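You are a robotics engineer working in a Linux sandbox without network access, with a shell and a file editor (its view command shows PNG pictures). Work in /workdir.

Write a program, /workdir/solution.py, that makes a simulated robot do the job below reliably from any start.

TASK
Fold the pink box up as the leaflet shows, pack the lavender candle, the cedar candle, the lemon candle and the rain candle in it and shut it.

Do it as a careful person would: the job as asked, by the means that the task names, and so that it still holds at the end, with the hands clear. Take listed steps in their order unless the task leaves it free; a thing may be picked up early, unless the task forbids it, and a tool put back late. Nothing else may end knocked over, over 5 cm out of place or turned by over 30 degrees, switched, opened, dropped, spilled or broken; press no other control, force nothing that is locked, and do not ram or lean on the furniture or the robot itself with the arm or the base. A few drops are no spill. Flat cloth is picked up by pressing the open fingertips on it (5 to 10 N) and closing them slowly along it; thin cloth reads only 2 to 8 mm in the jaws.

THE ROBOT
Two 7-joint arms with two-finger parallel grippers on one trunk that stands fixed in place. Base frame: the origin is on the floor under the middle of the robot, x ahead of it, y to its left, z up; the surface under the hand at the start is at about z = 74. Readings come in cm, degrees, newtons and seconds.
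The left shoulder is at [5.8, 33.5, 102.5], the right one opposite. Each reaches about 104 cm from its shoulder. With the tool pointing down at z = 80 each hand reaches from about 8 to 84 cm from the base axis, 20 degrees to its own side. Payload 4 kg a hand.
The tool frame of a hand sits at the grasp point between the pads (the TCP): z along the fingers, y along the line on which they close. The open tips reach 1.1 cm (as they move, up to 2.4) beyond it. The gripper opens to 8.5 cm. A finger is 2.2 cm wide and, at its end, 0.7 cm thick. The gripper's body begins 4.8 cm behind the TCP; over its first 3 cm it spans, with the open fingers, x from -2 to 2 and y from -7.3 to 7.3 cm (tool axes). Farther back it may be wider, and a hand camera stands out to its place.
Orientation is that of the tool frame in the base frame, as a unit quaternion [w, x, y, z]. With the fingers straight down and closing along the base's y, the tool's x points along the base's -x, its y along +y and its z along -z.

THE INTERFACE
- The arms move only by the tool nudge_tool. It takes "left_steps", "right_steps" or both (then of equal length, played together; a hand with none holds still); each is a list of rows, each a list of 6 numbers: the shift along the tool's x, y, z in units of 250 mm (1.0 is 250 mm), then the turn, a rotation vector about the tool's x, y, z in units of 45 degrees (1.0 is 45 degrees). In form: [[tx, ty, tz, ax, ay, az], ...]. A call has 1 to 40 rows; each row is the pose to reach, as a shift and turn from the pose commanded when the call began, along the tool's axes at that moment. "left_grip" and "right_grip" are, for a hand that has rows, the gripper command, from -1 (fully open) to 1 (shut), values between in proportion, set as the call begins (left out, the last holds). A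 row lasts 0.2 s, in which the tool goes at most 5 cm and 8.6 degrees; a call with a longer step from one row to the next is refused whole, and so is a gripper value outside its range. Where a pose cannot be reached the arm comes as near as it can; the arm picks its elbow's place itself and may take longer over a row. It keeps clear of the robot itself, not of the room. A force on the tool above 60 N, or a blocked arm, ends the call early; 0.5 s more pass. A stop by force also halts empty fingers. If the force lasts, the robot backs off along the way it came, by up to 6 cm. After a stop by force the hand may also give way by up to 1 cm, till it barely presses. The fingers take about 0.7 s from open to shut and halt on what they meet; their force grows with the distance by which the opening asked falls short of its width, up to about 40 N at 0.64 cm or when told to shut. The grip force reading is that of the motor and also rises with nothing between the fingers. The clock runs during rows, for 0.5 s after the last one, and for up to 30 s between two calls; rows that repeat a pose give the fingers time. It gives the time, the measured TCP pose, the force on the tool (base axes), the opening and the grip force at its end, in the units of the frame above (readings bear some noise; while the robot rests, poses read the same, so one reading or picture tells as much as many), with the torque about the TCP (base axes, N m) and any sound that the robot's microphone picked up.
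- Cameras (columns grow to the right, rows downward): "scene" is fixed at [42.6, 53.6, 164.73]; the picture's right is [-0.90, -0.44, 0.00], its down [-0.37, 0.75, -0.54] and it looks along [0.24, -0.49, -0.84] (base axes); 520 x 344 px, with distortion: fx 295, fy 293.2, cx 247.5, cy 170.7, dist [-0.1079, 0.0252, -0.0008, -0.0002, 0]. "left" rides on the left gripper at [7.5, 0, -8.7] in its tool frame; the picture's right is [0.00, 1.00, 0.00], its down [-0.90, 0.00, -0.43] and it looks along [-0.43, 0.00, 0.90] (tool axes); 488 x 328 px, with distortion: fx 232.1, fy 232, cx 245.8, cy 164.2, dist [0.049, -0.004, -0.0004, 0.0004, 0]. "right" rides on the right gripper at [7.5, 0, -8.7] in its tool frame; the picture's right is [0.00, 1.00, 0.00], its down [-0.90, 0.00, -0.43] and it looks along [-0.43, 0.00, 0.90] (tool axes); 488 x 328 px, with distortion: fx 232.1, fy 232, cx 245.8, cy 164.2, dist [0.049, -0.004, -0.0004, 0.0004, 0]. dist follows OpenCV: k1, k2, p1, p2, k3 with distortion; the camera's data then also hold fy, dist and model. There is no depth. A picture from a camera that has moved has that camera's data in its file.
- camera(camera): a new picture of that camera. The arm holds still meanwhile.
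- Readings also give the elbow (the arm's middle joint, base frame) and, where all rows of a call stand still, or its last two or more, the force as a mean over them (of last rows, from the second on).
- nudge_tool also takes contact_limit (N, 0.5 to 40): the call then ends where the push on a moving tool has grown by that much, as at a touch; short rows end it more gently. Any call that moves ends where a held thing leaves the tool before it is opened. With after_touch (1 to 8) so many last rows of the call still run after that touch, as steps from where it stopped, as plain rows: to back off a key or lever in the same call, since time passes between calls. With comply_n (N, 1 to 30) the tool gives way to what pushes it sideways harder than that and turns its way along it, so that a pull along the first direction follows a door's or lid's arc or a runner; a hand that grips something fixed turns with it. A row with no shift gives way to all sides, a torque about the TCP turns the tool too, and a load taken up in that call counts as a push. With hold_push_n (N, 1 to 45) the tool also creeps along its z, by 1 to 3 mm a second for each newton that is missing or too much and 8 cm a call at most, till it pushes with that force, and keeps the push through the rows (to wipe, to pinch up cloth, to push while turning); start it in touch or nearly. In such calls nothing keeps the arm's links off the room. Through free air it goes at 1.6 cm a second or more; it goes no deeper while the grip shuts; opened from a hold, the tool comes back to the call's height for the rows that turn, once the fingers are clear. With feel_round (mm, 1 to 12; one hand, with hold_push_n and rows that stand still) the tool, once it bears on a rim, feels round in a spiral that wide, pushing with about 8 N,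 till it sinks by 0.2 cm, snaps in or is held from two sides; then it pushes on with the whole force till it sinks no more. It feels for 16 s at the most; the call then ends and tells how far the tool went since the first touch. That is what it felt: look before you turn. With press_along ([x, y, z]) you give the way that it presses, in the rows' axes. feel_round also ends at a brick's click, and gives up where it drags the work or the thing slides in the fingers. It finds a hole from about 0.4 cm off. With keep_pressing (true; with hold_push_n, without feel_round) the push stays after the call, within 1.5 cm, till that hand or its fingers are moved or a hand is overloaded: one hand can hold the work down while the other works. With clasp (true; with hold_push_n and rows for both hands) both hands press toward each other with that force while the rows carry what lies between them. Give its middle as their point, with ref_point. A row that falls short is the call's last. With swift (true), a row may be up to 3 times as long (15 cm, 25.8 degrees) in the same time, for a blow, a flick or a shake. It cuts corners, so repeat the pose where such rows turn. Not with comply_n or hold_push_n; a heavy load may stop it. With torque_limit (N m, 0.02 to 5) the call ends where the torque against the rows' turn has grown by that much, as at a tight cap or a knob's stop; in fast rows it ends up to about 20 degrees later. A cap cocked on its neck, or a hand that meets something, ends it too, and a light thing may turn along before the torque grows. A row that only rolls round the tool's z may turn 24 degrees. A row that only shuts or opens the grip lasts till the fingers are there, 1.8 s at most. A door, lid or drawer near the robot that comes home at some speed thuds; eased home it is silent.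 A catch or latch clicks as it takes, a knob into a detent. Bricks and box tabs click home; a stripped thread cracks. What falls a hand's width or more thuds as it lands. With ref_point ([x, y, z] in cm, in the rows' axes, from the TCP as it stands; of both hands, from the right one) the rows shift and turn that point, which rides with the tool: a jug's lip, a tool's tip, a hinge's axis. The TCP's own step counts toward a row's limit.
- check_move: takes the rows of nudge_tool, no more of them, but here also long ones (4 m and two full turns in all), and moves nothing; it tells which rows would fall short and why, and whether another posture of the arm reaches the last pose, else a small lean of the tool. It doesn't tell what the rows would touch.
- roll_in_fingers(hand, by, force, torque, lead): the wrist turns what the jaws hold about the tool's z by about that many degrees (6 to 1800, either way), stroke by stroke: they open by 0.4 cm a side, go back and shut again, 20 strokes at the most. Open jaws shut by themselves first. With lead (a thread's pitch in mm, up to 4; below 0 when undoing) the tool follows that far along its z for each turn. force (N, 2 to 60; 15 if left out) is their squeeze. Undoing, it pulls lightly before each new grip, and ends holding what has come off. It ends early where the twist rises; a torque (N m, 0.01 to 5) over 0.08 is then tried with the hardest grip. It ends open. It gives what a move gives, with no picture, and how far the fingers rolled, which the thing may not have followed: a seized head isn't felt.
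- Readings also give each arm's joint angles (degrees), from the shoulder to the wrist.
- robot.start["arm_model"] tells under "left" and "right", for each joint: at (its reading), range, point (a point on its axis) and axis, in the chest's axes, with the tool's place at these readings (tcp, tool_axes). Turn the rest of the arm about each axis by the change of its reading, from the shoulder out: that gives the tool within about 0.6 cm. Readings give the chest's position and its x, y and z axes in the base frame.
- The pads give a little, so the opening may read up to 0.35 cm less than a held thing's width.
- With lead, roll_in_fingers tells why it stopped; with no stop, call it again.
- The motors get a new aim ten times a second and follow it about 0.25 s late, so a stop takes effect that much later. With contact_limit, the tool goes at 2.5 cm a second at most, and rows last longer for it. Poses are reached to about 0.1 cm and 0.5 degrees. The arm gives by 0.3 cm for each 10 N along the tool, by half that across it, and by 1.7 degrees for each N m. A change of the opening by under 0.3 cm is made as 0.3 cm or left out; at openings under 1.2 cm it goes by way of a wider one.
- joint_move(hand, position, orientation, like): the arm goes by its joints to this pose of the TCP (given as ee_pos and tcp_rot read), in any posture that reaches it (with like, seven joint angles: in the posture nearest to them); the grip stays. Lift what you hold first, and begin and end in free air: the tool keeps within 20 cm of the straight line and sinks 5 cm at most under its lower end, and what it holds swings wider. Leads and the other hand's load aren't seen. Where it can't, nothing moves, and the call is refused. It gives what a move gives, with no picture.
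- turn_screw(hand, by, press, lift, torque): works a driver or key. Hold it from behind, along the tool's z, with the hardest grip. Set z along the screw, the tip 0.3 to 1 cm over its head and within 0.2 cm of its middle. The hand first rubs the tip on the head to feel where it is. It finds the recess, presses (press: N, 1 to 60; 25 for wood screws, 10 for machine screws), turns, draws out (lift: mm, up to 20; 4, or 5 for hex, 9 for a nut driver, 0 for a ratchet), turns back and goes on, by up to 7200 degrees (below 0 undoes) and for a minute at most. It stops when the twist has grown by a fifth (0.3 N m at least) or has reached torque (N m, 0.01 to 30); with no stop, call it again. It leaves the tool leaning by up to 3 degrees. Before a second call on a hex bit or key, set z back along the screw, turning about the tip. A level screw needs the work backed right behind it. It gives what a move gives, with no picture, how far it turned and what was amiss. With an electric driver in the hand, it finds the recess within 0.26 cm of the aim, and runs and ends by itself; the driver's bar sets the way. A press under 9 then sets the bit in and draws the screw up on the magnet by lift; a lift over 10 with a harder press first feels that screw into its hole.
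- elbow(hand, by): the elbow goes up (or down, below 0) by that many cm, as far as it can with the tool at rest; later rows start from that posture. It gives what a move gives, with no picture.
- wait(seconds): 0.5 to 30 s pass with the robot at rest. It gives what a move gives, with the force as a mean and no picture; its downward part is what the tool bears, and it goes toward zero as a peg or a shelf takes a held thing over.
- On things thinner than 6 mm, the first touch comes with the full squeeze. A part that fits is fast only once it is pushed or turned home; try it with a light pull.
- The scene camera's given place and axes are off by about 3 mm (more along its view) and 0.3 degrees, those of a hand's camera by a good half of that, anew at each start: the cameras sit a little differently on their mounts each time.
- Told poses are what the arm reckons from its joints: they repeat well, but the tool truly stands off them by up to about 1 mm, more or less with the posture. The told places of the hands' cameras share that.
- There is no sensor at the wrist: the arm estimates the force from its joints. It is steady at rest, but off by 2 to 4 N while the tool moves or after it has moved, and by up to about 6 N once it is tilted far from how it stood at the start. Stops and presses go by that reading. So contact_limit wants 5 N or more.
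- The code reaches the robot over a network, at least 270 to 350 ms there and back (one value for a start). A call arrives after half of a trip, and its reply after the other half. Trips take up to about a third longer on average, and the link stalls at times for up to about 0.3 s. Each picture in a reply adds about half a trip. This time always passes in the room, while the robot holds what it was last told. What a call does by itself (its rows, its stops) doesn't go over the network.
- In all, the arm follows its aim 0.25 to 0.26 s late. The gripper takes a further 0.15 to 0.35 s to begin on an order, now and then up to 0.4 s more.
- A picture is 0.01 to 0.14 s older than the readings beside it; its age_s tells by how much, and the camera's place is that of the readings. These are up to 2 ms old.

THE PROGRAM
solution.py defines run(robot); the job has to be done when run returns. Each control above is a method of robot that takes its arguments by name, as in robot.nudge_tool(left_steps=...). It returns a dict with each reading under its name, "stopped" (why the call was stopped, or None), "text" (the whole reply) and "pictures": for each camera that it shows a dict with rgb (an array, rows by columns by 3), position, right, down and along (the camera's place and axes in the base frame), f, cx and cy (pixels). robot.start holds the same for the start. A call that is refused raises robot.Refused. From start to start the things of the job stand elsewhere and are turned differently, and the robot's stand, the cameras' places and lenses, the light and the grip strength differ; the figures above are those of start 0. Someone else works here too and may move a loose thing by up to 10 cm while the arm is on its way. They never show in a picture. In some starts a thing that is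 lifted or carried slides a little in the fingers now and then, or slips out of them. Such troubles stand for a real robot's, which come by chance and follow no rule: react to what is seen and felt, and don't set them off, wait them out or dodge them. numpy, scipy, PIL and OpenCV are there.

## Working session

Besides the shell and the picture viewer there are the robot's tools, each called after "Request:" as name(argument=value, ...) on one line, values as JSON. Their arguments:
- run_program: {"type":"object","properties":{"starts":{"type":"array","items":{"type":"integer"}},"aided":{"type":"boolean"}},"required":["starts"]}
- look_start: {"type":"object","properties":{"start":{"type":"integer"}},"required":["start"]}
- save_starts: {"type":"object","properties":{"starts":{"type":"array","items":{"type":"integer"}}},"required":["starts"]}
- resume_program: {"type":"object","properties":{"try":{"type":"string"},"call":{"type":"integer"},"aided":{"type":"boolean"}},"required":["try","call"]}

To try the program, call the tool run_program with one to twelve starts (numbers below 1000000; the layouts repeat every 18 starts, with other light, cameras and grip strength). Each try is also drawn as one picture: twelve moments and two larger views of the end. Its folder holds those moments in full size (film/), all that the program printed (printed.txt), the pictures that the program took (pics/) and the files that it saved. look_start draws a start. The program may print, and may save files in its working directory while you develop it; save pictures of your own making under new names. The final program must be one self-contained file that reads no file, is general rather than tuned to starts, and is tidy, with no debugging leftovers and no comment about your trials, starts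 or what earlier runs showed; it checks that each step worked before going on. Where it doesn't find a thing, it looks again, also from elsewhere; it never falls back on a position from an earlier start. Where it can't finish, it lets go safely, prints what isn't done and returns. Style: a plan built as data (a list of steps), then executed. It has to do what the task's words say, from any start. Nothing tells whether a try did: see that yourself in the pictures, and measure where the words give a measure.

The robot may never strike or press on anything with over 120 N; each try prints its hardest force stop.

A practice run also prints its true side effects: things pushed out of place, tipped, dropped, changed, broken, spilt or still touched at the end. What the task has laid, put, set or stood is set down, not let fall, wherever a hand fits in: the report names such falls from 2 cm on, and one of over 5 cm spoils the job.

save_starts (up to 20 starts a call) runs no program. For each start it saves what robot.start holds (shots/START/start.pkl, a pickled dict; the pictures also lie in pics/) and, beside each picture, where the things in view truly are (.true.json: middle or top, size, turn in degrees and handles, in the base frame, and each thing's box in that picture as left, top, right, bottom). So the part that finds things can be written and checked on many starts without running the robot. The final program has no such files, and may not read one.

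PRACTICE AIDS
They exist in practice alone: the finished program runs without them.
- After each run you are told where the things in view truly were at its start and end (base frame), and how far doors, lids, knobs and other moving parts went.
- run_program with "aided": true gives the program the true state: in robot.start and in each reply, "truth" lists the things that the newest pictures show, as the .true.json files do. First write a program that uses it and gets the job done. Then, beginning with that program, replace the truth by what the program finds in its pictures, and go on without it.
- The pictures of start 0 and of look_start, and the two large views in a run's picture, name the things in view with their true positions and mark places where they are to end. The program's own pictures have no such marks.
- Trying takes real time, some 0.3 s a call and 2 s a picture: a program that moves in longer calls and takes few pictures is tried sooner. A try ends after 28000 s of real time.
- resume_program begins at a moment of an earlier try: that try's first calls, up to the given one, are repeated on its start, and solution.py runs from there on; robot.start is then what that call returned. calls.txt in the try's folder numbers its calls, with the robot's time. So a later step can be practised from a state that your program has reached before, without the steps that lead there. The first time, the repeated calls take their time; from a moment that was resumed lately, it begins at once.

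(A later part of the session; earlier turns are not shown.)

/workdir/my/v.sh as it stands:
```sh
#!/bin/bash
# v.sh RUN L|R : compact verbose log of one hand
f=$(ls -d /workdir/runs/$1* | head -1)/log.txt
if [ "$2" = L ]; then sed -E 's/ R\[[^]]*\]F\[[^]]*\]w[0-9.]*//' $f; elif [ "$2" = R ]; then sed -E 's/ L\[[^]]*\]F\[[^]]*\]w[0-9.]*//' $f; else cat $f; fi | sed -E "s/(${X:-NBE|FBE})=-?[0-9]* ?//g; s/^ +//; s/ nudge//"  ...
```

Request:
resume_program(try="051_start30", call=176, aided=true)

```text
start 30: the program crashed; ended at 407 s after 14 calls; force stops 0; side effects: sampler roll is still touched; picture: runs/052_start30/film.png
truly, at the start (base frame, cm): pink box middle [62.1, 6.8, 74.1], turned -174.0 degrees; lavender candle middle [56.4, 50.4, 75.7], turned 175.0 degrees; pink box inside top [62.1, 6.6, 74.3], turned -174.0 degrees; cedar candle middle [50.9, 40.4, 75.7], turned -89.0 degrees; lemon candle middle [53.9, -26.7, 75.7], turned 18.0 degrees; rain candle middle [87.0, -22.9, 75.7], turned 93.0 degrees; pink box right lid wing middle [54.9, -16.4, 74.1], turned to 0.0 degrees (shut 90.0, open 0.0); pink box right back ear middle [52.7, -5.5, 74.1], turned to 0.0 degrees (shut 90.0, open 0.0); pink box lid middle [64.5, -15.0, 74.1], turned to 0.0 degrees (shut 90.0, open 0.0); pink box back wall middle [63.3, -4.4, 74.1], turned to -0.0 degrees (shut 90.0, open 0.0); pink box right front ear middle [50.2, 16.8, 74.1], turned to -0.0 degrees (shut 90.0, open 0.0); pink box lid flap middle [65.6, -25.2, 74.1], turned to 0.0 degrees (shut 90.0, open 0.0); pink box inner wall middle [60.2, 23.7, 74.1], turned to -0.0 degrees (shut 90.0, open 0.0); pink box wall top middle [60.6, 20.8, 74.1], turned to -0.0 degrees (shut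 90.0, open 0.0); pink box right side middle [51.4, 5.6, 74.1], turned to 0.0 degrees (shut 90.0, open 0.0); pink box front wall middle [60.9, 18.0, 74.1], turned to -0.0 degrees (shut 90.0, open 0.0)
truly, at the end (base frame, cm): pink box middle [52.7, 0.5, 74.1], turned 179.0 degrees; lavender candle middle [56.4, 50.4, 75.7], turned 175.0 degrees; pink box inside top [52.7, 0.4, 74.3], turned 179.0 degrees; cedar candle middle [50.9, 40.4, 75.7], turned -89.0 degrees; lemon candle middle [59.1, -42.5, 75.7], turned 17.0 degrees; pink box wall top middle [52.8, 8.9, 79.4], turned to 70.2 degrees (shut 90.0, open 0.0); pink box inner wall middle [52.8, 8.5, 77.0], turned to 107.9 degrees (shut 90.0, open 0.0); pink box front wall middle [52.8, 9.2, 76.7], turned to 89.9 degrees (shut 90.0, open 0.0); pink box right front ear middle [47.5, 8.9, 76.8], turned to 90.0 degrees (shut 90.0, open 0.0); pink box left front ear middle [58.1, 8.8, 76.8], turned to 90.0 degrees (shut 90.0, open 0.0); pink box right side middle [44.5, 0.6, 76.7], turned to 88.3 degrees (shut 90.0, open 0.0); pink box left side middle [60.9, 0.4, 76.7], turned to 88.3 degrees (shut 90.0, open 0.0); pink box right back ear middle [47.2, -7.7, 76.8], turned to 90.0 degrees (shut 90.0, open 0.0); pink box left back ear middle [58.0, -7.9, 76.8], turned to 89.5 degrees (shut 90.0, open 0.0); pink box back wall middle [52.6, -10.7, 74.2], turned to 0.0 degrees (shut 90.0, open 0.0); pink box lid middle [52.4, -21.4, 74.2], turned to -0.0 degrees (shut 90.0, open 0.0)
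truly, parts that move: pink box right lid wing turns from 90 (shut) to 0 (open) degrees: 0 at the start, 0 to 0 on the way, 0 at the end; pink box right back ear turns from 90 (shut) to 0 (open) degrees: 0 at the start, -70.8 to 167.3 on the way, 90 at the end; pink box lid turns from 90 (shut) to 0 (open) degrees: 0 at the start, -0.2 to 0 on the way, -0 at the end; pink box back wall turns from 90 (shut) to 0 (open) degrees: -0 at the start, -0 to 13.9 on the way, 0 at the end; pink box right front ear turns from 90 (shut) to 0 (open) degrees: -0 at the start, -70.8 to 168.1 on the way, 90 at the end; pink box lid flap turns from 90 (shut) to 0 (open) degrees: 0 at the start, 0 to 0 on the way, 0 at the end; pink box inner wall turns from 90 (shut) to 0 (open) degrees: -0 at the start, -0 to 109.3 on the way, 107.9 at the end; pink box wall top turns from 90 (shut) to 0 (open) degrees: -0 at the start, -0 to 110.7 on the way, 70.2 at the end
Traceback (most recent call last):
  File "solution.py", line 1382, in run
    if not experiment(job): return
           ~~~~~~~~~~^^^^^
  File "solution.py", line 1397, in experiment
    hands.move({'left': [shifted(above, -d * Z)]}, pace=0.2)
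    ~~~~~~~~~~^^^^^^^^^^^^^^^^^^^^^^^^^^^^^^^^^^^^^^^^^^^^^^
  File "solution.py", line 609, in move
    self._check_arrival(batch[-1])
    ~~~~~~~~~~~~~~~~~~~^^^^^^^^^^^
  File "solution.py", line 666, in _check_arrival
    raise Trouble(f'the {hand} hand fell short of its pose')
<run_path>.Trouble: the left hand fell short of its pose
```

```bash
cd /workdir; X='NBE|FBE|NFE|FFE|NS|FS' W=190 my/v.sh 052 L| head -40
```

```text
179 L[-0.1 8.3 8.8]F[-0.3 1.0 -0.7]w0.0 E10 (52.7 0.5 -0.7) FW=90 IW=109 WT=70
180 L[-0.0 8.2 8.0]F[-1.2 1.3 7.7]w0.0 E10 (52.7 0.5 -0.7) FW=90 IW=109 WT=70
182 L[-0.0 8.2 7.9]F[-3.4 2.4 15.1]w0.0 E10 (52.7 0.5 -0.7) FW=90 IW=109 WT=70
184 L[-0.0 8.2 7.9]F[-6.2 3.8 24.2]w0.0 E10 (52.7 0.5 -0.7) FW=90 IW=108 WT=70
186 L[-0.0 8.2 7.9]F[-7.9 4.4 29.7]w0.0 E10 (52.7 0.5 -0.7) FW=90 IW=108 WT=70
188 L[-0.0 8.2 7.9]F[-9.4 4.9 34.8]w0.0 E10 (52.7 0.5 -0.7) FW=90 IW=108 WT=70
190 L[-0.1 8.2 7.9]F[-10.1 4.7 40.2]w0.0 E10 (52.7 0.5 -0.7) FW=90 IW=108 WT=70
```

```bash
cd /workdir && wc -l src/*.py && cat src/1_model.py
```

```text
  167 src/1_model.py
  306 src/2_vision.py
  206 src/3_hands.py
  604 src/4_job.py
 1283 total
"""Fold a mailer box from its flat blank, pack four candles in it and shut it.

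Flat card cannot be lifted off a bare top, so the blank is first dragged until one long side overhangs
the table's edge. One hand then holds the card down while a fingertip of the other creases a panel well
past its place, since the card springs back by about half. Between the steps a jointed model of the box is
fitted to the hand cameras' pictures; it tells where the box lies and whether each fold has taken.

Lengths are in cm and angles in degrees. The box's own frame has its origin under the middle of its base,
x away from the robot, y toward its front wall and z up.
"""
from collections import namedtuple

import cv2
import numpy as np
from scipy.ndimage import gaussian_filter1d, map_coordinates
from scipy.spatial.transform import Rotation

X, Y, Z = np.eye(3)
TABLE = 74.0
CARD = 0.26
NEAR, FAR = -1, 1


# ---------------------------------------------------------------- geometry

def unit(v):
    v = np.asarray(v, float)
    return v / np.linalg.norm(v, axis=-1, keepdims=True)


def turn(axis, degrees):
    """Rotation matrix about an axis."""
    return cv2.Rodrigues(unit(axis) * np.radians(degrees))[0]


def cos(degrees):
    return np.cos(np.radians(degrees))


def sin(degrees):
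    return np.sin(np.radians(degrees))


# ---------------------------------------------------------------- the box

class Panel:
    """A convex piece of the flat blank. Its first edge is the crease that joins it to its parent."""

    def __init__(self, parent, outline, creases=()):
        self.parent = parent
        self.corners = np.array([(x, y, CARD / 2) for x, y in outline])
        sides = np.roll(self.corners, -1, axis=0) - self.corners
        outward = np.cross(unit(sides), Z)
        outward *= np.sign(np.sum(outward * (self.corners - self.corners.mean(0)), axis=1))[:, None]
        self.hinge, self.leaves = self.corners[0], -outward[0]
        self.normals = np.vstack([Z, -Z, outward])
        self.offsets = np.r_[CARD, 0, np.sum(outward * self.corners, axis=1)]
        self.pink = np.array([True, True] + [i == 0 or i in creases for i in range(len(sides))])
        counts = [max(1, round(np.linalg.norm(side) / 0.6)) for side in sides]
        self.points = np.array([corner + side * (i + 0.5) / n
                                for corner, side, n in zip(self.corners, sides, counts) for i in range(n)])
        self.tangents = np.repeat(unit(sides), counts, axis=0)


def strip(x0, y0, x1, y1):
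    """Outline between two lines across the blank, given by their half widths and their places."""
    return [(-x0, y0), (x0, y0), (x1, y1), (-x1, y1)]


def side_name(side):
    return 'near side' if side == NEAR else 'far side'


def ear_name(side, end):
    return ('near ' if side == NEAR else 'far ') + ('front ear' if end > 0 else 'back ear')


def wing_name(side):
    return 'near wing' if side == NEAR else 'far wing'


def blank():
    panels = {
        'base': Panel(None, strip(8.15, -8.65, 8.15, 8.65), creases=(1, 2, 3)),
        'front wall': Panel('base', strip(8.2, 8.65, 8.2, 13.75), creases=(2,)),
        'wall top': Panel('front wall', strip(7.9, 13.75, 7.9, 14.43), creases=(2,)),
        'inner wall': Panel('wall top', strip(7.9, 14.43, 7.62, 19.43)),
        'back wall': Panel('base', strip(8.2, -8.65, 8.2, -13.8), creases=(2,)),
        'lid': Panel('back wall', strip(7.75, -13.8, 7.75, -30.1), creases=(1, 2, 3)),
        'flap': Panel('lid', strip(7.2, -30.1, 6.1, -34.45)),
    }
    side = [(8.15, -8.35), (8.15, 8.35), (13.3, 8.35), (13.3, -8.35)]
    ear = [(8.45, 8.35), (13.1, 8.35), (13.1, 12.25), (12.1, 14.23), (8.45, 14.23)]
    wing = [(7.75, -29.5), (7.75, -14.5), (8.9, -14.85), (10.2, -16), (11.2, -17.3), (12, -19.2), (12, -27.9)]
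    for s in (NEAR, FAR):
        panels[side_name(s)] = Panel('base', [(s * x, y) for x, y in side], creases=(1, 3))
        panels[wing_name(s)] = Panel('lid', [(s * x, y) for x, y in wing])
        for end in (1, -1):
            panels[ear_name(s, end)] = Panel(side_name(s), [(s * x, end * y) for x, y in ear])
    return panels


PANELS = blank()
CREASES = [name for name in PANELS if name != 'base']


class Box:
    """Where the box lies on the table and how far each of its creases is folded."""

    def __init__(self, x, y, yaw, folds=None):
        self.x, self.y, self.yaw = x, y, yaw
        self.folds = dict(folds or dict.fromkeys(CREASES, 0.0))
        self.origin, self.axes = np.array([x, y, TABLE]), turn(Z, yaw)

    def __getitem__(self, crease):
        return self.folds[crease]

    def at(self, point):
        """A point of the box's frame in the robot's base frame."""
        return self.origin + np.asarray(point, float) @ self.axes.T

    def local(self, point):
        return (np.asarray(point, float) - self.origin) @ self.axes

    def moved(self, dx, dy, dyaw):
        return Box(self.x + dx, self.y + dy, self.yaw + dyaw, self.folds)

    def folded(self, folds):
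        return Box(self.x, self.y, self.yaw, {**self.folds, **folds})

    def frames(self):
        """For each panel, the rotation and shift that take it from the flat blank to its place."""
        frames = {'base': (self.axes, self.origin)}
        for name in CREASES:
            panel = PANELS[name]
            axes, origin = frames[panel.parent]
            fold = turn(np.cross(panel.leaves, Z), self.folds[name])
            frames[name] = (axes @ fold, origin + axes @ (panel.hinge - fold @ panel.hinge))
        return frames

    def cast(self, eye, rays):
        """For each ray from the eye, how far off it meets the box and on which panel's pink (0 for none, or a cut edge)."""
        shape, rays = rays.shape[:-1], rays.reshape(-1, 3).astype(np.float32)
        depth, pink = np.full(len(rays), np.inf, np.float32), np.zeros(len(rays), int)
        for number, (name, (axes, origin)) in enumerate(self.frames().items(), 1):
            panel = PANELS[name]
            corners = unit(panel.corners @ axes.T + origin - eye)
            middle = unit(corners.mean(0))
            near = np.flatnonzero(rays @ middle >= np.cos(np.arccos((corners @ middle).min()) + 0.03))
            normals = panel.normals @ axes.T
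            slope = normals.astype(np.float32) @ rays[near].T + 1e-9
            reach = (panel.offsets + normals @ (origin - eye)).astype(np.float32)[:, None] / slope
            entries = np.where(slope < 0, reach, 0)
            entry = entries.max(0)
            hit = (entry < np.where(slope > 0, reach, np.inf).min(0)) & (entry < depth[near])
            depth[near[hit]], pink[near[hit]] = entry[hit], number * panel.pink[entries[:, hit].argmax(0)]
        return depth.reshape(shape), pink.reshape(shape)


def family(names):
    """These panels and all that hang on them."""
    found = set(names)
    for name in CREASES:
        if PANELS[name].parent in found:
            found.add(name)
    return found
```

```bash
cd /workdir && cat src/3_hands.py
```

```text
# ---------------------------------------------------------------- the hands

HANDS = ('left', 'right')
OUTWARD = {'left': 1, 'right': -1}
OTHER = {'left': 'right', 'right': 'left'}
OPEN = 8.5
USUAL_POSTURE = [-15, 30, -45, 85, 20, 75, 0]
Pose = namedtuple('Pose', 'position axes')


class Trouble(Exception):
    """A move or a look that did not go as planned; the step may be tried again."""


def tool(x=0, y=0, roll=0):
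    """The tool pointing down with its camera on the far side, rolled, then leaned with the wrist toward x and y."""
    return turn(X, -y) @ turn(Y, x) @ turn(Z, roll) @ np.diag([1.0, -1.0, -1.0])


def shifted(pose, by):
    return Pose(pose.position + by, pose.axes)


def wrist(pose):
    return pose.position - 31 * pose.axes[:, 2]


def rotation_between(axes, other):
    """Rotation vector, in degrees about the first axes, that takes them to the other."""
    return Rotation.from_matrix(axes.T @ other).as_rotvec(degrees=True)


def blend(pose, other, share):
    spin = Rotation.from_rotvec(rotation_between(pose.axes, other.axes) * share, degrees=True)
    return Pose(pose.position + (other.position - pose.position) * share, pose.axes @ spin.as_matrix())


def gap(pose, other):
    """Distance and angle between two poses."""
    return np.array([np.linalg.norm(other.position - pose.position), np.linalg.norm(rotation_between(pose.axes, other.axes))])


def fingertip(box, point, lean, width=0.0, aside=0.0):
    """The pose that puts the fingers' ends at a point of the box's frame; aside picks a place across the jaws."""
    length = np.sqrt(5.75 ** 2 - (width / 2 - 0.57) ** 2) - 3.3
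    axes = box.axes @ lean
    return Pose(box.at(point) - axes @ [0, aside, length], axes)


def descent(box, spot, lean):
    """Poses from high over a spot of the card to just over it; a spot on the raised lid is swung down to the table."""
    reach = max(0, -8.65 - spot[1])
    rise = box['back wall'] + box['lid'] if reach else 0
    low = CARD + abs(lean[2]) @ (1.1, 0.72, 0) + 0.7
    return [fingertip(box, np.array([spot[0], spot[1] + reach, 0]) + turn(X, -angle) @ (0, -reach, height), lean)
            for angle, height in ((rise, 11), (rise, low), (rise / 2, low), (0, low))]


def behind_panel(box, hinge, leaves, length, angle, lean, overlap=1.2, lowest=-np.inf):
    """The pose in which the shut fingers push a panel, folded by this angle, from behind and near its free edge."""
    along, face = leaves * cos(angle) + Z * sin(angle), Z * cos(angle) - leaves * sin(angle)
    axis = np.cross(leaves, Z)
    fingers = unit(lean[:, 2] - axis * (lean[:, 2] @ axis))
    front = np.cross(axis, fingers)
    front *= np.sign(front @ (face - along))
    on_edge = fingers @ face < 0
    contact = np.array([*hinge, CARD / 2]) + length * along - CARD / 2 * face + overlap * (fingers if on_edge else -along)
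    tip = contact - front * (abs(front @ lean) @ [0.8, 0.42, 0]) + 0.3 * (fingers - (front if on_edge else face))
    return fingertip(box, (tip[0], tip[1], max(tip[2], lowest)), lean)


class Hands:
    """Both arms, moved through poses given in the base frame."""

    def __init__(self, robot):
        self.robot, self.reply = robot, robot.start
        self.model = robot.start['arm_model']
        self.aim = {hand: self.pose(hand) for hand in HANDS}
        self.mounts = {hand: np.zeros(6) for hand in HANDS}
        self.sounds = ''

    def pose(self, hand):
        w, x, y, z = self.reply[f'{hand}_tcp_rot']
        return Pose(np.array(self.reply[f'{hand}_ee_pos'], float), Rotation.from_quat([x, y, z, w]).as_matrix())

    def width(self, hand):
        return self.reply[f'{hand}_width']

    def force(self, hand):
        return np.array(self.reply[f'{hand}_contact_force'], float)

    def look(self, hand):
        return View(self.robot.camera(camera=hand)['pictures'][hand], self.mounts[hand])

    def reaches(self, hand, pose):
        """Whether the wrist comes to lie within the arm's length from the shoulder."""
        shoulder = np.add(self.reply['chest position'], self.model[hand]['point'][1])
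        return 27 < np.linalg.norm(wrist(pose) - shoulder) < 72.5

    def rolled(self, hand, pose):
        """A way to the pose that rolls the tool in the direction which keeps the last joint nearer its middle."""
        start, model = self.aim[hand], self.model[hand]
        relative = start.axes.T @ pose.axes
        twist = np.degrees(np.arctan2(relative[1, 0] - relative[0, 1], relative[0, 0] + relative[1, 1]))
        sense = np.dot(model['axis'][6], model['tool_axes'][2])
        twist = min((twist - 360, twist, twist + 360), key=lambda t: abs(self.reply[f'{hand}_joint angles'][6] + sense * t) + 0.1 * abs(t))
        unrolled = Pose(pose.position, pose.axes @ turn(Z, -twist))
        legs = int(abs(twist) // 100) + 1
        way = [blend(start, unrolled, (i + 1) / legs) for i in range(legs)]
        return [Pose(leg.position, leg.axes @ turn(Z, twist * (i + 1) / legs)) for i, leg in enumerate(way)]

    def grip(self, hand, width):
        self.move({hand: [self.aim[hand]] * 2}, grips={hand: width})

    def lift(self, hand, by):
        self.move({hand: [shifted(self.aim[hand], Z * by)]})

    def move(self, ways, pace=4.0, spin=8.0, grips=None, touch=None, loaded=False):
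        """Take each hand through its poses, leg by leg together, by pace cm and spin degrees a row at most.

        With touch, the move ends where the push has grown by that many newtons, and True is returned.
        """
        options = {f'{hand}_grip': 1 - 2 * width / OPEN for hand, width in (grips or {}).items()}
        if touch:
            options['contact_limit'] = touch
        rows = self._rows(ways, pace, spin)
        for _ in range(len(rows) + 3):
            if not rows:
                return False
            batch, before = rows[:self._batch_size(rows)], dict(self.aim)
            stopped = self._send(batch, options)
            if not stopped:
                rows = rows[len(batch):]
                self._check_arrival(batch[-1])
                if 'left' in ways and pace > 1:
                    self._tuck_elbow()
            elif 'held thing' in stopped and not loaded:
                last = min(range(len(batch)), key=lambda i: sum(gap(batch[i][h], self.aim[h]) @ [1, 0.2] for h in batch[i]))
                rows = self._rows({hand: [row.get(hand, before[hand]) for row in rows[last:]] for hand in HANDS}, pace, spin)
            elif touch and 'held thing' not in stopped:
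                return True
            else:
                raise Trouble(stopped)
        raise Trouble('the move keeps being stopped')

    def _rows(self, ways, pace, spin):
        rows, start = [], {hand: self.aim[hand] for hand in ways}
        for leg in range(max(len(way) for way in ways.values())):
            end = {hand: way[min(leg, len(way) - 1)] for hand, way in ways.items()}
            count = int(max(max(gap(start[hand], end[hand]) / [pace, spin]) for hand in ways) - 1e-6) + 1
            rows += [{hand: blend(start[hand], end[hand], (i + 1) / count) for hand in ways} for i in range(count)]
            start = end
        return rows

    def _batch_size(self, rows):
        """How many rows go into one call: it may neither turn a tool too far nor swing the left arm far outward."""
        limit = max(wrist(self.aim['left'])[1] + 8, 36)
        for i, row in enumerate(rows[1:40], 1):
            if any(gap(self.aim[hand], pose)[1] > 120 for hand, pose in row.items()):
                return i
            if 'left' in row and wrist(row['left'])[1] > limit:
                return i
        return min(len(rows), 40)

    def _tuck_elbow(self):
        """Keep the left elbow high and inward, away from the wall beside the table."""
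        if self.reply['left_elbow'][1] > 48:
            try:
                self.reply = self.robot.elbow(hand='left', by=12)
            except self.robot.Refused:
                pass

    def _send(self, rows, options):
        steps = {}
        for hand in rows[0]:
            start = self.aim[hand]
            steps[f'{hand}_steps'] = [np.r_[(row[hand].position - start.position) @ start.axes / 25,
                                            rotation_between(start.axes, row[hand].axes) / 45].tolist() for row in rows]
        try:
            self.reply = self.robot.nudge_tool(**steps, **options)
        except self.robot.Refused as refusal:
            raise Trouble(f'a move was refused: {refusal}') from None
        self.sounds += ' '.join(line for line in self.reply['text'].splitlines() if line.startswith('heard'))
        self.aim.update({hand: self.pose(hand) for hand in HANDS} if self.reply['stopped'] else rows[-1])
        return self.reply['stopped']

    def _check_arrival(self, row):
        for hand, pose in row.items():
            if np.any(gap(pose, self.pose(hand)) > [2.0, 5.0]):
                self.aim[hand] = self.pose(hand)
                raise Trouble(f'the {hand} hand fell short of its pose')

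    def settle(self):
        """In free air: undo a shoulder that is turned over, and drop any offset between the poses asked for and reached."""
        for hand in HANDS:
            if self.reply[f'{hand}_joint angles'][1] < -10:
                try:
                    self.reply = self.robot.joint_move(hand=hand, position=self.reply[f'{hand}_ee_pos'],
                                                       orientation=self.reply[f'{hand}_tcp_rot'], like=USUAL_POSTURE)
                    self.aim[hand] = self.pose(hand)
                except self.robot.Refused as refusal:
                    print(f'the {hand} arm keeps its posture: {refusal}')
            if np.any(gap(self.aim[hand], self.pose(hand)) > [0.2, 0.7]):
                self.aim[hand] = self.pose(hand)
```

```bash
cd /workdir && sed -n 1,330p src/4_job.py
```

```text
# ---------------------------------------------------------------- the job

STATION_Y, STATION_INSET = 0.0, 3.8
WORK_ROOM = [(25, -40, 25), (10, 0, 36), (4, -56, 0)]
GRASP_HEIGHT = 2.6
SLOT = 3.2

Pair = namedtuple('Pair', 'name hand y hinge length')
SIDES = Pair(side_name, 'left', 0.0, 8.15, 5.15)
WINGS = Pair(wing_name, 'right', -23.0, 7.75, 4.25)


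class GiveUp(Exception):
    """A step that could not be done in all its tries."""


class Job:
    """What is known of the scene, and the actions that the plan is made of."""

    def __init__(self, robot):
        self.hands = Hands(robot)
        self.first_views = [View(robot.start['pictures'][hand], self.hands.mounts[hand]) for hand in HANDS]
        self.box = place_roughly(self.first_views, Box(65, 0, 0), range(-40, 41, 4))
        self.edge = None
        self.overview = []
        self.candles = {}
        self.peaks = {}
        self.carrying = None

    # ------------------------------------------------------------ running the plan

    def achieve(self, step):
        """Act and look in turn until the step's check holds."""
        for _ in range(step.tries):
            if step.check(self, 0):
                return
            for need in step.needs:
                self.achieve(need)
            try:
                step.action(self)
            except Trouble as trouble:
                print(f'{step.goal}: {trouble}')
                self.back_off()
            self.observe(step.folds)
        if not step.check(self, 1):
            raise GiveUp(step.goal)

    def back_off(self):
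        """Set down whatever is held, then draw both hands back along their fingers and up."""
        hands = self.hands
        if self.carrying:
            self.set_down()
        for hand in sorted(HANDS, key=lambda hand: hands.force(hand)[2]):
            pose = hands.aim[hand]
            back = shifted(pose, -4 * pose.axes[:, 2])
            try:
                hands.move({hand: [back, shifted(back, Z * max(0, TABLE + 16 - back.position[2]))]}, pace=1.5)
            except Trouble as trouble:
                print(f'backing off: {trouble}')

    # ------------------------------------------------------------ looking

    def standby(self, hand, shift=(0, 0, 0)):
        """A pose above the box from which the hand's camera sees its half of it; the two stand apart in x and in y."""
        top = max((PANELS[name].corners @ axes.T + origin)[:, 2].max() for name, (axes, origin) in self.box.frames().items())
        ahead, lean = (4, 0) if hand == 'left' else (-3, -12)
        x, y = self.box.x + ahead, self.box.y - 6 + 14 * OUTWARD[hand]
        axes = tool(x=lean - 2 * max(0, x - 64), y=10 * OUTWARD[hand])
        return Pose(np.array([min(x, 64), y, max(TABLE + 23, top + 9)]) + shift, axes)

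    def look_from(self, poses):
        self.hands.move({hand: self.hands.rolled(hand, pose) for hand, pose in poses.items()})
        for hand in poses:
            if self.hands.width(hand) > 0.5:
                self.hands.grip(hand, 0)
        self.hands.settle()
        return [self.hands.look(hand) for hand in poses]

    def observe(self, expected):
        """Fit the box and the candles to new pictures, from other places too if the first do not bear the fit out."""
        for shift in ((0, 0, 0), (-5, 5, 3), (0, -6, 4), (-9, 0, 6)):
            views = self.look_from({hand: self.standby(hand, shift) for hand in HANDS})
            box = fit_box(views, self.box, expected)
            if borne_out(views, box) > 0.5:
                self.box = box
                self.note_candles(views)
                return views
        raise GiveUp('find the box')

    def note_candles(self, views):
        for name in CANDLE_HUES:
            spot = find_candle(views, name)
            if spot is not None:
                self.candles[name] = spot

    def search_table(self):
        """Look over both sides of the table until every candle is found."""
        for x, y, lean in ((68, 36, -26), (56, 36, -4), (66, 18, -26), (58, 48, -12)):
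            views = self.look_from({hand: Pose(np.array([x, y * OUTWARD[hand], TABLE + 24]), tool(x=lean)) for hand in HANDS})
            self.overview += views
            self.note_candles(views)
            if len(self.candles) == len(CANDLE_HUES) and x < 60:
                return

    def survey(self):
        """Find the blank, the candles and the table's edge, and learn how the cameras sit on their mounts."""
        self.overview = self.observe({})
        self.search_table()
        views = [view for view in self.first_views + self.overview
                 if np.divide(*np.add(support([view], self.box, PANELS, reach=4), (0, 1))) > 0.6]
        self.box = refine(views, self.box, {}, mounts=list(self.hands.mounts.values()), reaches=(5, 3, 2, 2))
        self.note_candles(self.overview)
        self.edge = find_edge(self.overview)

    def surveyed(self, _):
        return self.edge is not None and len(self.candles) == len(CANDLE_HUES)

    # ------------------------------------------------------------ the work place

    def inset(self, y):
        """How far inside the table's edge the box's middle line runs at this place along it."""
        point = self.box.at((0, y, 0))
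        return point[0] - self.edge @ (1, point[1])

    def station(self):
        """The place at which the blank's near side overhangs the edge."""
        return Box(self.edge @ (1, STATION_Y) + STATION_INSET, STATION_Y, -np.degrees(self.edge[1]), self.box.folds)

    def at_station(self, lenient):
        astray = max(abs(self.inset(y) - STATION_INSET) for y in (12, -32))
        return astray < 0.9 + 0.3 * lenient and abs(self.box.y - STATION_Y) < 3

    def flap_overhangs(self, lenient):
        return self.at_station(lenient) and self.inset(-33) < 4.35 + 0.3 * lenient

    def wing_overhangs(self, lenient):
        return 2 < self.inset(-21) < 6 + lenient and 1.5 < self.inset(4) < 8 and abs(self.box.y - STATION_Y) < 4

    def in_the_way(self, spot, margin=0.0):
        """Whether a candle here would be met by the blank on its way to the station or by the hands at work there."""
        station = self.station()
        x, y, _ = station.local(spot)
        if any(x < far + margin and low - margin < y < high + margin for far, low, high in WORK_ROOM):
            return True
        corners = np.vstack([panel.corners for panel in PANELS.values()])
        swept = cv2.convexHull(np.float32([box.at(corners)[:, :2] for box in (self.box, station)]).reshape(-1, 2))
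        return cv2.pointPolygonTest(swept, (float(spot[0]), float(spot[1])), True) > -5 - margin

    def to_clear(self):
        return [name for name, spot in self.candles.items() if self.in_the_way(spot)]

    def drag_to_station(self):
        """Slide the blank under two fingertips, each a little too far, since it lags behind them.

        Once the back wall is raised both press on the lid, for one on either side of its crease would flatten that again.
        """
        box, goal = self.box, self.station()
        goal = goal.moved(0, np.clip(box.y - goal.y, -1, 1), 0)
        down, pressed, dragged, up = {}, {}, {}, {}
        places = ((-17, 28), (-27.5, -20)) if box['back wall'] > 18 else ((0, 5), (-24, -10))
        for hand, (y, tilt) in zip(HANDS, places):
            spot, lean = (0, y), tool(y=tilt)
            start, end = (fingertip(place, (*spot, CARD - 0.6), lean) for place in (box, goal))
            way = end.position - start.position
            length = np.linalg.norm(way)
            beyond = unit(way) * min(1.5 * length, 0.65 + 0.12 * length, 1.8)
            down[hand], pressed[hand], dragged[hand] = descent(box, spot, lean), [start], [shifted(end, beyond)]
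            up[hand] = [shifted(pose, beyond) for pose in descent(goal, spot, lean)[::-1]]
        self.hands.move(down, pace=2.5)
        self.hands.move(pressed, pace=0.3)
        self.hands.move(dragged, pace=0.5, spin=1)
        self.hands.move(up, pace=2.5)
        self.box = goal

    # ------------------------------------------------------------ folding

    def peak(self, crease, usual, wanted, most):
        """How far to bend a crease: as usual at first, and then further by about twice what it fell short."""
        last = self.peaks.get(crease)
        self.peaks[crease] = usual if last is None else min(most, last + np.clip(2 * (wanted - self.box[crease]), 4, 20))
        return self.peaks[crease]

    def hold(self, hand, spot, lean, ready):
        """Press the card down with one hand, after bringing the other to its ready pose alongside."""
        hands, way = self.hands, descent(self.box, spot, lean)
        hands.move({hand: hands.rolled(hand, way[0]), OTHER[hand]: hands.rolled(OTHER[hand], ready)})
        hands.move({hand: way[1:]}, pace=2.5)
        self.press(hand)

    def press(self, hand):
        """From just over the card, bear on it."""
        self.hands.move({hand: [shifted(self.hands.aim[hand], -1.9 * Z)]}, pace=0.3)
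        if self.hands.force(hand)[2] < 5:
            raise Trouble('the holding hand does not bear on the card')

    def crease(self, holder, spot, lean, approach, stroke, leave, pace=0.7):
        """While one hand holds the card, the other comes up, makes its stroke, takes it back and leaves."""
        hands, worker = self.hands, OTHER[holder]
        over_lid = 20 * sin(self.box['back wall']) * Z
        self.hold(holder, spot, lean, ready=shifted(approach[0], over_lid))
        hands.move({worker: approach}, pace=2.5)
        hands.move({worker: stroke}, pace=pace)
        hands.move({worker: leave}, pace=1.5)
        hands.move({holder: descent(self.box, spot, lean)[::-1], worker: [shifted(leave[-1], over_lid)]}, pace=2.5)

    def kink_far(self, pair):
        """Tip the blank up about a far crease while the panel beyond it is held, so that this comes to stand off the table."""
        box, out = self.box, OUTWARD[pair.hand]
        y, lean, width = pair.y - 2 * out, tool(x=-40, y=-12 * out), 2 * pair.hinge + pair.length
        top = self.peak(pair.name(FAR) + ' kink', 65, 90, 80)
        stroke = [behind_panel(box, (pair.hinge, y), -X, width, a, lean, 1.8) for a in np.linspace(-5, top, 15)]
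        edge = pair.hinge - width
        approach = [fingertip(box, (edge + dx, y, z), lean) for dx, z in ((-5, 9), (-4.7, -2), (-0.2, -2))]
        self.crease(pair.hand, (pair.hinge + 2.45, pair.y + 1.5 * out), tool(x=3, y=25 * out),
                    approach, stroke, stroke[::-1] + approach[::-1], pace=1.5)

    def fold_near(self, pair, usual, wanted):
        """Fold an overhanging panel up and over from below."""
        box, out, name = self.box, OUTWARD[pair.hand], pair.name(NEAR)
        y, first = pair.y - 1.5 * out, max(-10, box[name] - 25)
        angles = np.linspace(first, self.peak(name, usual, wanted, 172), 18)
        stroke = [behind_panel(box, (-pair.hinge, y), -X, pair.length, a, tool(x=-40 + 0.4 * max(0, a - 80), y=-12 * out))
                  for a in angles]
        beside = shifted(stroke[0], -3.5 * box.axes[:, 0])
        away = [fingertip(box, (-13, y, z), tool(x=-30, y=-12 * out)) for z in (5, 11)]
        self.crease(pair.hand, (2.5, pair.y + 4.3 * out), tool(y=30 * out), [shifted(beside, 11 * Z), beside], stroke,
                    [pose for pose, a in zip(stroke, angles) if a > 70][::-1] + away)

    def fold_far(self, pair, usual, wanted):
        """Fold a kinked panel up and over, with the fingertips coming along the table."""
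        box, out, name = self.box, OUTWARD[pair.hand], pair.name(FAR)
        y, lean = pair.y + 2 * out, tool(x=3, y=20 * out)
        angles = np.linspace(max(10, box[name] - 25), self.peak(name, usual, wanted, 172), 17)
        stroke = [behind_panel(box, (pair.hinge, y), X, pair.length, a, lean, lowest=0.4) for a in angles]
        beside = shifted(stroke[0], 1.5 * box.axes[:, 0])
        self.crease(OTHER[pair.hand], (-1.5, pair.y - 4.3 * out), tool(y=-28 * out), [shifted(beside, 10 * Z), beside], stroke,
                    [pose for pose, a in zip(stroke, angles) if a > 65][::-1] + [fingertip(box, (12.5, y, 10), lean)])

    def fold_ears(self, end, wanted):
        """Sweep each ear inward with the back of one finger, then pinch it against its side wall."""
        hands, box = self.hands, self.box
        worker = 'left' if end > 0 else 'right'
        lean = tool(y=8 * end, roll=90)

        def jaws(side, inside, beyond, width=5.3, z=2.7):
            return fingertip(box, (side * (8.15 - inside + width / 2), end * (9.45 + beyond), z), lean, width)

        sides = [side for side in (FAR, NEAR) if box[ear_name(side, end)] < wanted]
        for side in sides:
            sweep = [(-5.8, 2.0), (-3.2, 3.2), (-0.1, 3.3), (2.0, 2.4), (3.4, 0.4), (3.65, -3)]
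            if box[ear_name(side, end)] > 65:
                sweep = sweep[3:]
            ready = jaws(side, *sweep[0], z=10)
            if side == sides[0]:
                self.hold(OTHER[worker], (0, -2.8 * end), tool(y=-22 if end > 0 else 30), ready)
            hands.move({worker: [ready, jaws(side, *sweep[0])]}, grips={worker: 5.3})
            hands.move({worker: [jaws(side, *place) for place in sweep]}, pace=0.7)
            last = 4.7 * sin(self.peak(ear_name(side, end), 166, wanted, 172))
            for inside, beyond, width in ((2.7, -4, 3.2), (last, -4.6, last + 0.3)):
                hands.move({worker: [jaws(side, inside, beyond, width)]}, pace=0.3, grips={worker: width})
            hands.move({worker: [jaws(side, 2.7, -4, 3.2)]}, pace=0.3, grips={worker: 4.2})
            hands.move({worker: [jaws(side, 3.4, -2, 4.2), jaws(side, 3.0, 1.2, 4.2), jaws(side, 3.0, 1.2, 4.2, z=10)]}, pace=1.2)
        hands.lift(OTHER[worker], 11)

    def crease_inner_wall(self):
        """Break in the two close creases over which the front wall is to roll, the outer one first."""
        hands, box = self.hands, self.box
        lean, holding = tool(x=-8, y=45), tool(y=-42)

        def stroke(first, last):
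            angles = np.linspace(first, last, abs(last - first) // 10 + 1)
            return [behind_panel(box, (np.interp(a, (50, 90), (-7.2, -1)), 14.43), Y, 5.0, a, lean, 1.3) for a in angles]

        light, full = stroke(-10, 36), stroke(-10, 140)
        beside = shifted(light[0], 3 * box.axes[:, 1])
        self.hold('right', (0, 14.75), holding, ready=shifted(beside, 11 * Z))
        hands.move({'left': [beside, light[0]]}, pace=2.5)
        hands.move({'left': light}, pace=0.8)
        hands.move({'left': light[::-1]}, pace=1.5)
        hands.move({'right': [fingertip(box, (0, 14.4, 2), holding), descent(box, (0, 11), holding)[-1]]}, pace=1)
        self.press('right')
        hands.move({'left': full}, pace=0.8)
        hands.move({'left': stroke(130, 70) + [fingertip(box, (-7.2, 21, z), lean) for z in (4, 11)]}, pace=2)
        hands.lift('right', 11)

    def lift_front_wall(self):
        box, lean = self.box, tool(x=-8, y=45)
        top = self.peak('front wall', 70, 35, 85)
        stroke = [behind_panel(box, (-7.2, 8.65), Y, 5.9, a, lean, 1.5) for a in np.linspace(-10, top, 9)]
        beside = fingertip(box, (-7.2, 21, -2), lean)
        self.crease('right', (0, -4), tool(y=-30), [shifted(beside, 13 * Z), beside, stroke[0]], stroke,
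                    stroke[:4:-1] + [fingertip(box, (-7.2, 19, z), lean) for z in (2, 11)], pace=1)

    def roll_front_wall(self):
        """Stand the front wall up with one finger while the other turns the inner wall over it, then pinch the two.

        The inner wall has to ride up a little on its tabs, which the pads' friction hinders, so the pinch is taken afresh.
        """
        hands, box = self.hands, self.box

        def outer(y, z, lean, width=4.5):
            return fingertip(box, (0, y, z), tool(y=lean), width, -width / 2)

        self.hold('right', (0, -4), tool(y=-30), ready=outer(20, 10, 50))
        hands.move({'left': [outer(19, 2, 50), outer(17, 1.6, 50)]}, grips={'left': 4.5})
        hands.move({'left': [outer(14.5, 1.6, 50), outer(12, 3, 50), outer(9.1, 3.9, 50), outer(9.05, 3.8, 5), outer(9.2, 3.8, -10)]},
                   pace=0.7, spin=4)
        for width, z, lean in ((3.9, 3.0, -8), (3.2, 2.2, -5), (2.3, 1.6, -2), (1.2, 1.8, 0)):
            hands.move({'left': [outer(9 - 0.04 * lean, z, lean, width)] * 4}, grips={'left': width})
        for _ in range(4):
            hands.move({'left': [outer(9, 1.4, 0, 2.6)] * 4}, grips={'left': 2.6})
            hands.move({'left': [outer(9, 1.5, 0, 1.3)] * 4 + [outer(8.9, 1.7, 0, 0.9)] * 3}, grips={'left': 0.4})
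            if hands.width('left') < 1.1:
                break
        hands.grip('left', 3)
        hands.lift('left', 9)
        hands.lift('right', 11)

    def lock_front_wall(self):
        """Press on top of the doubled wall until both its tabs have clicked into their slots."""
        hands, box = self.hands, self.box
        for x in (0, -4, 4):
            above = fingertip(box, (x, 8.2, 6.3), tool())
            hands.move({'left': [shifted(above, 4 * Z), above]})
            hands.move({'left': [shifted(above, -2.1 * Z)]}, pace=0.2)
            hands.lift('left', 6)
            if self.tabs_home(0):
                break
```

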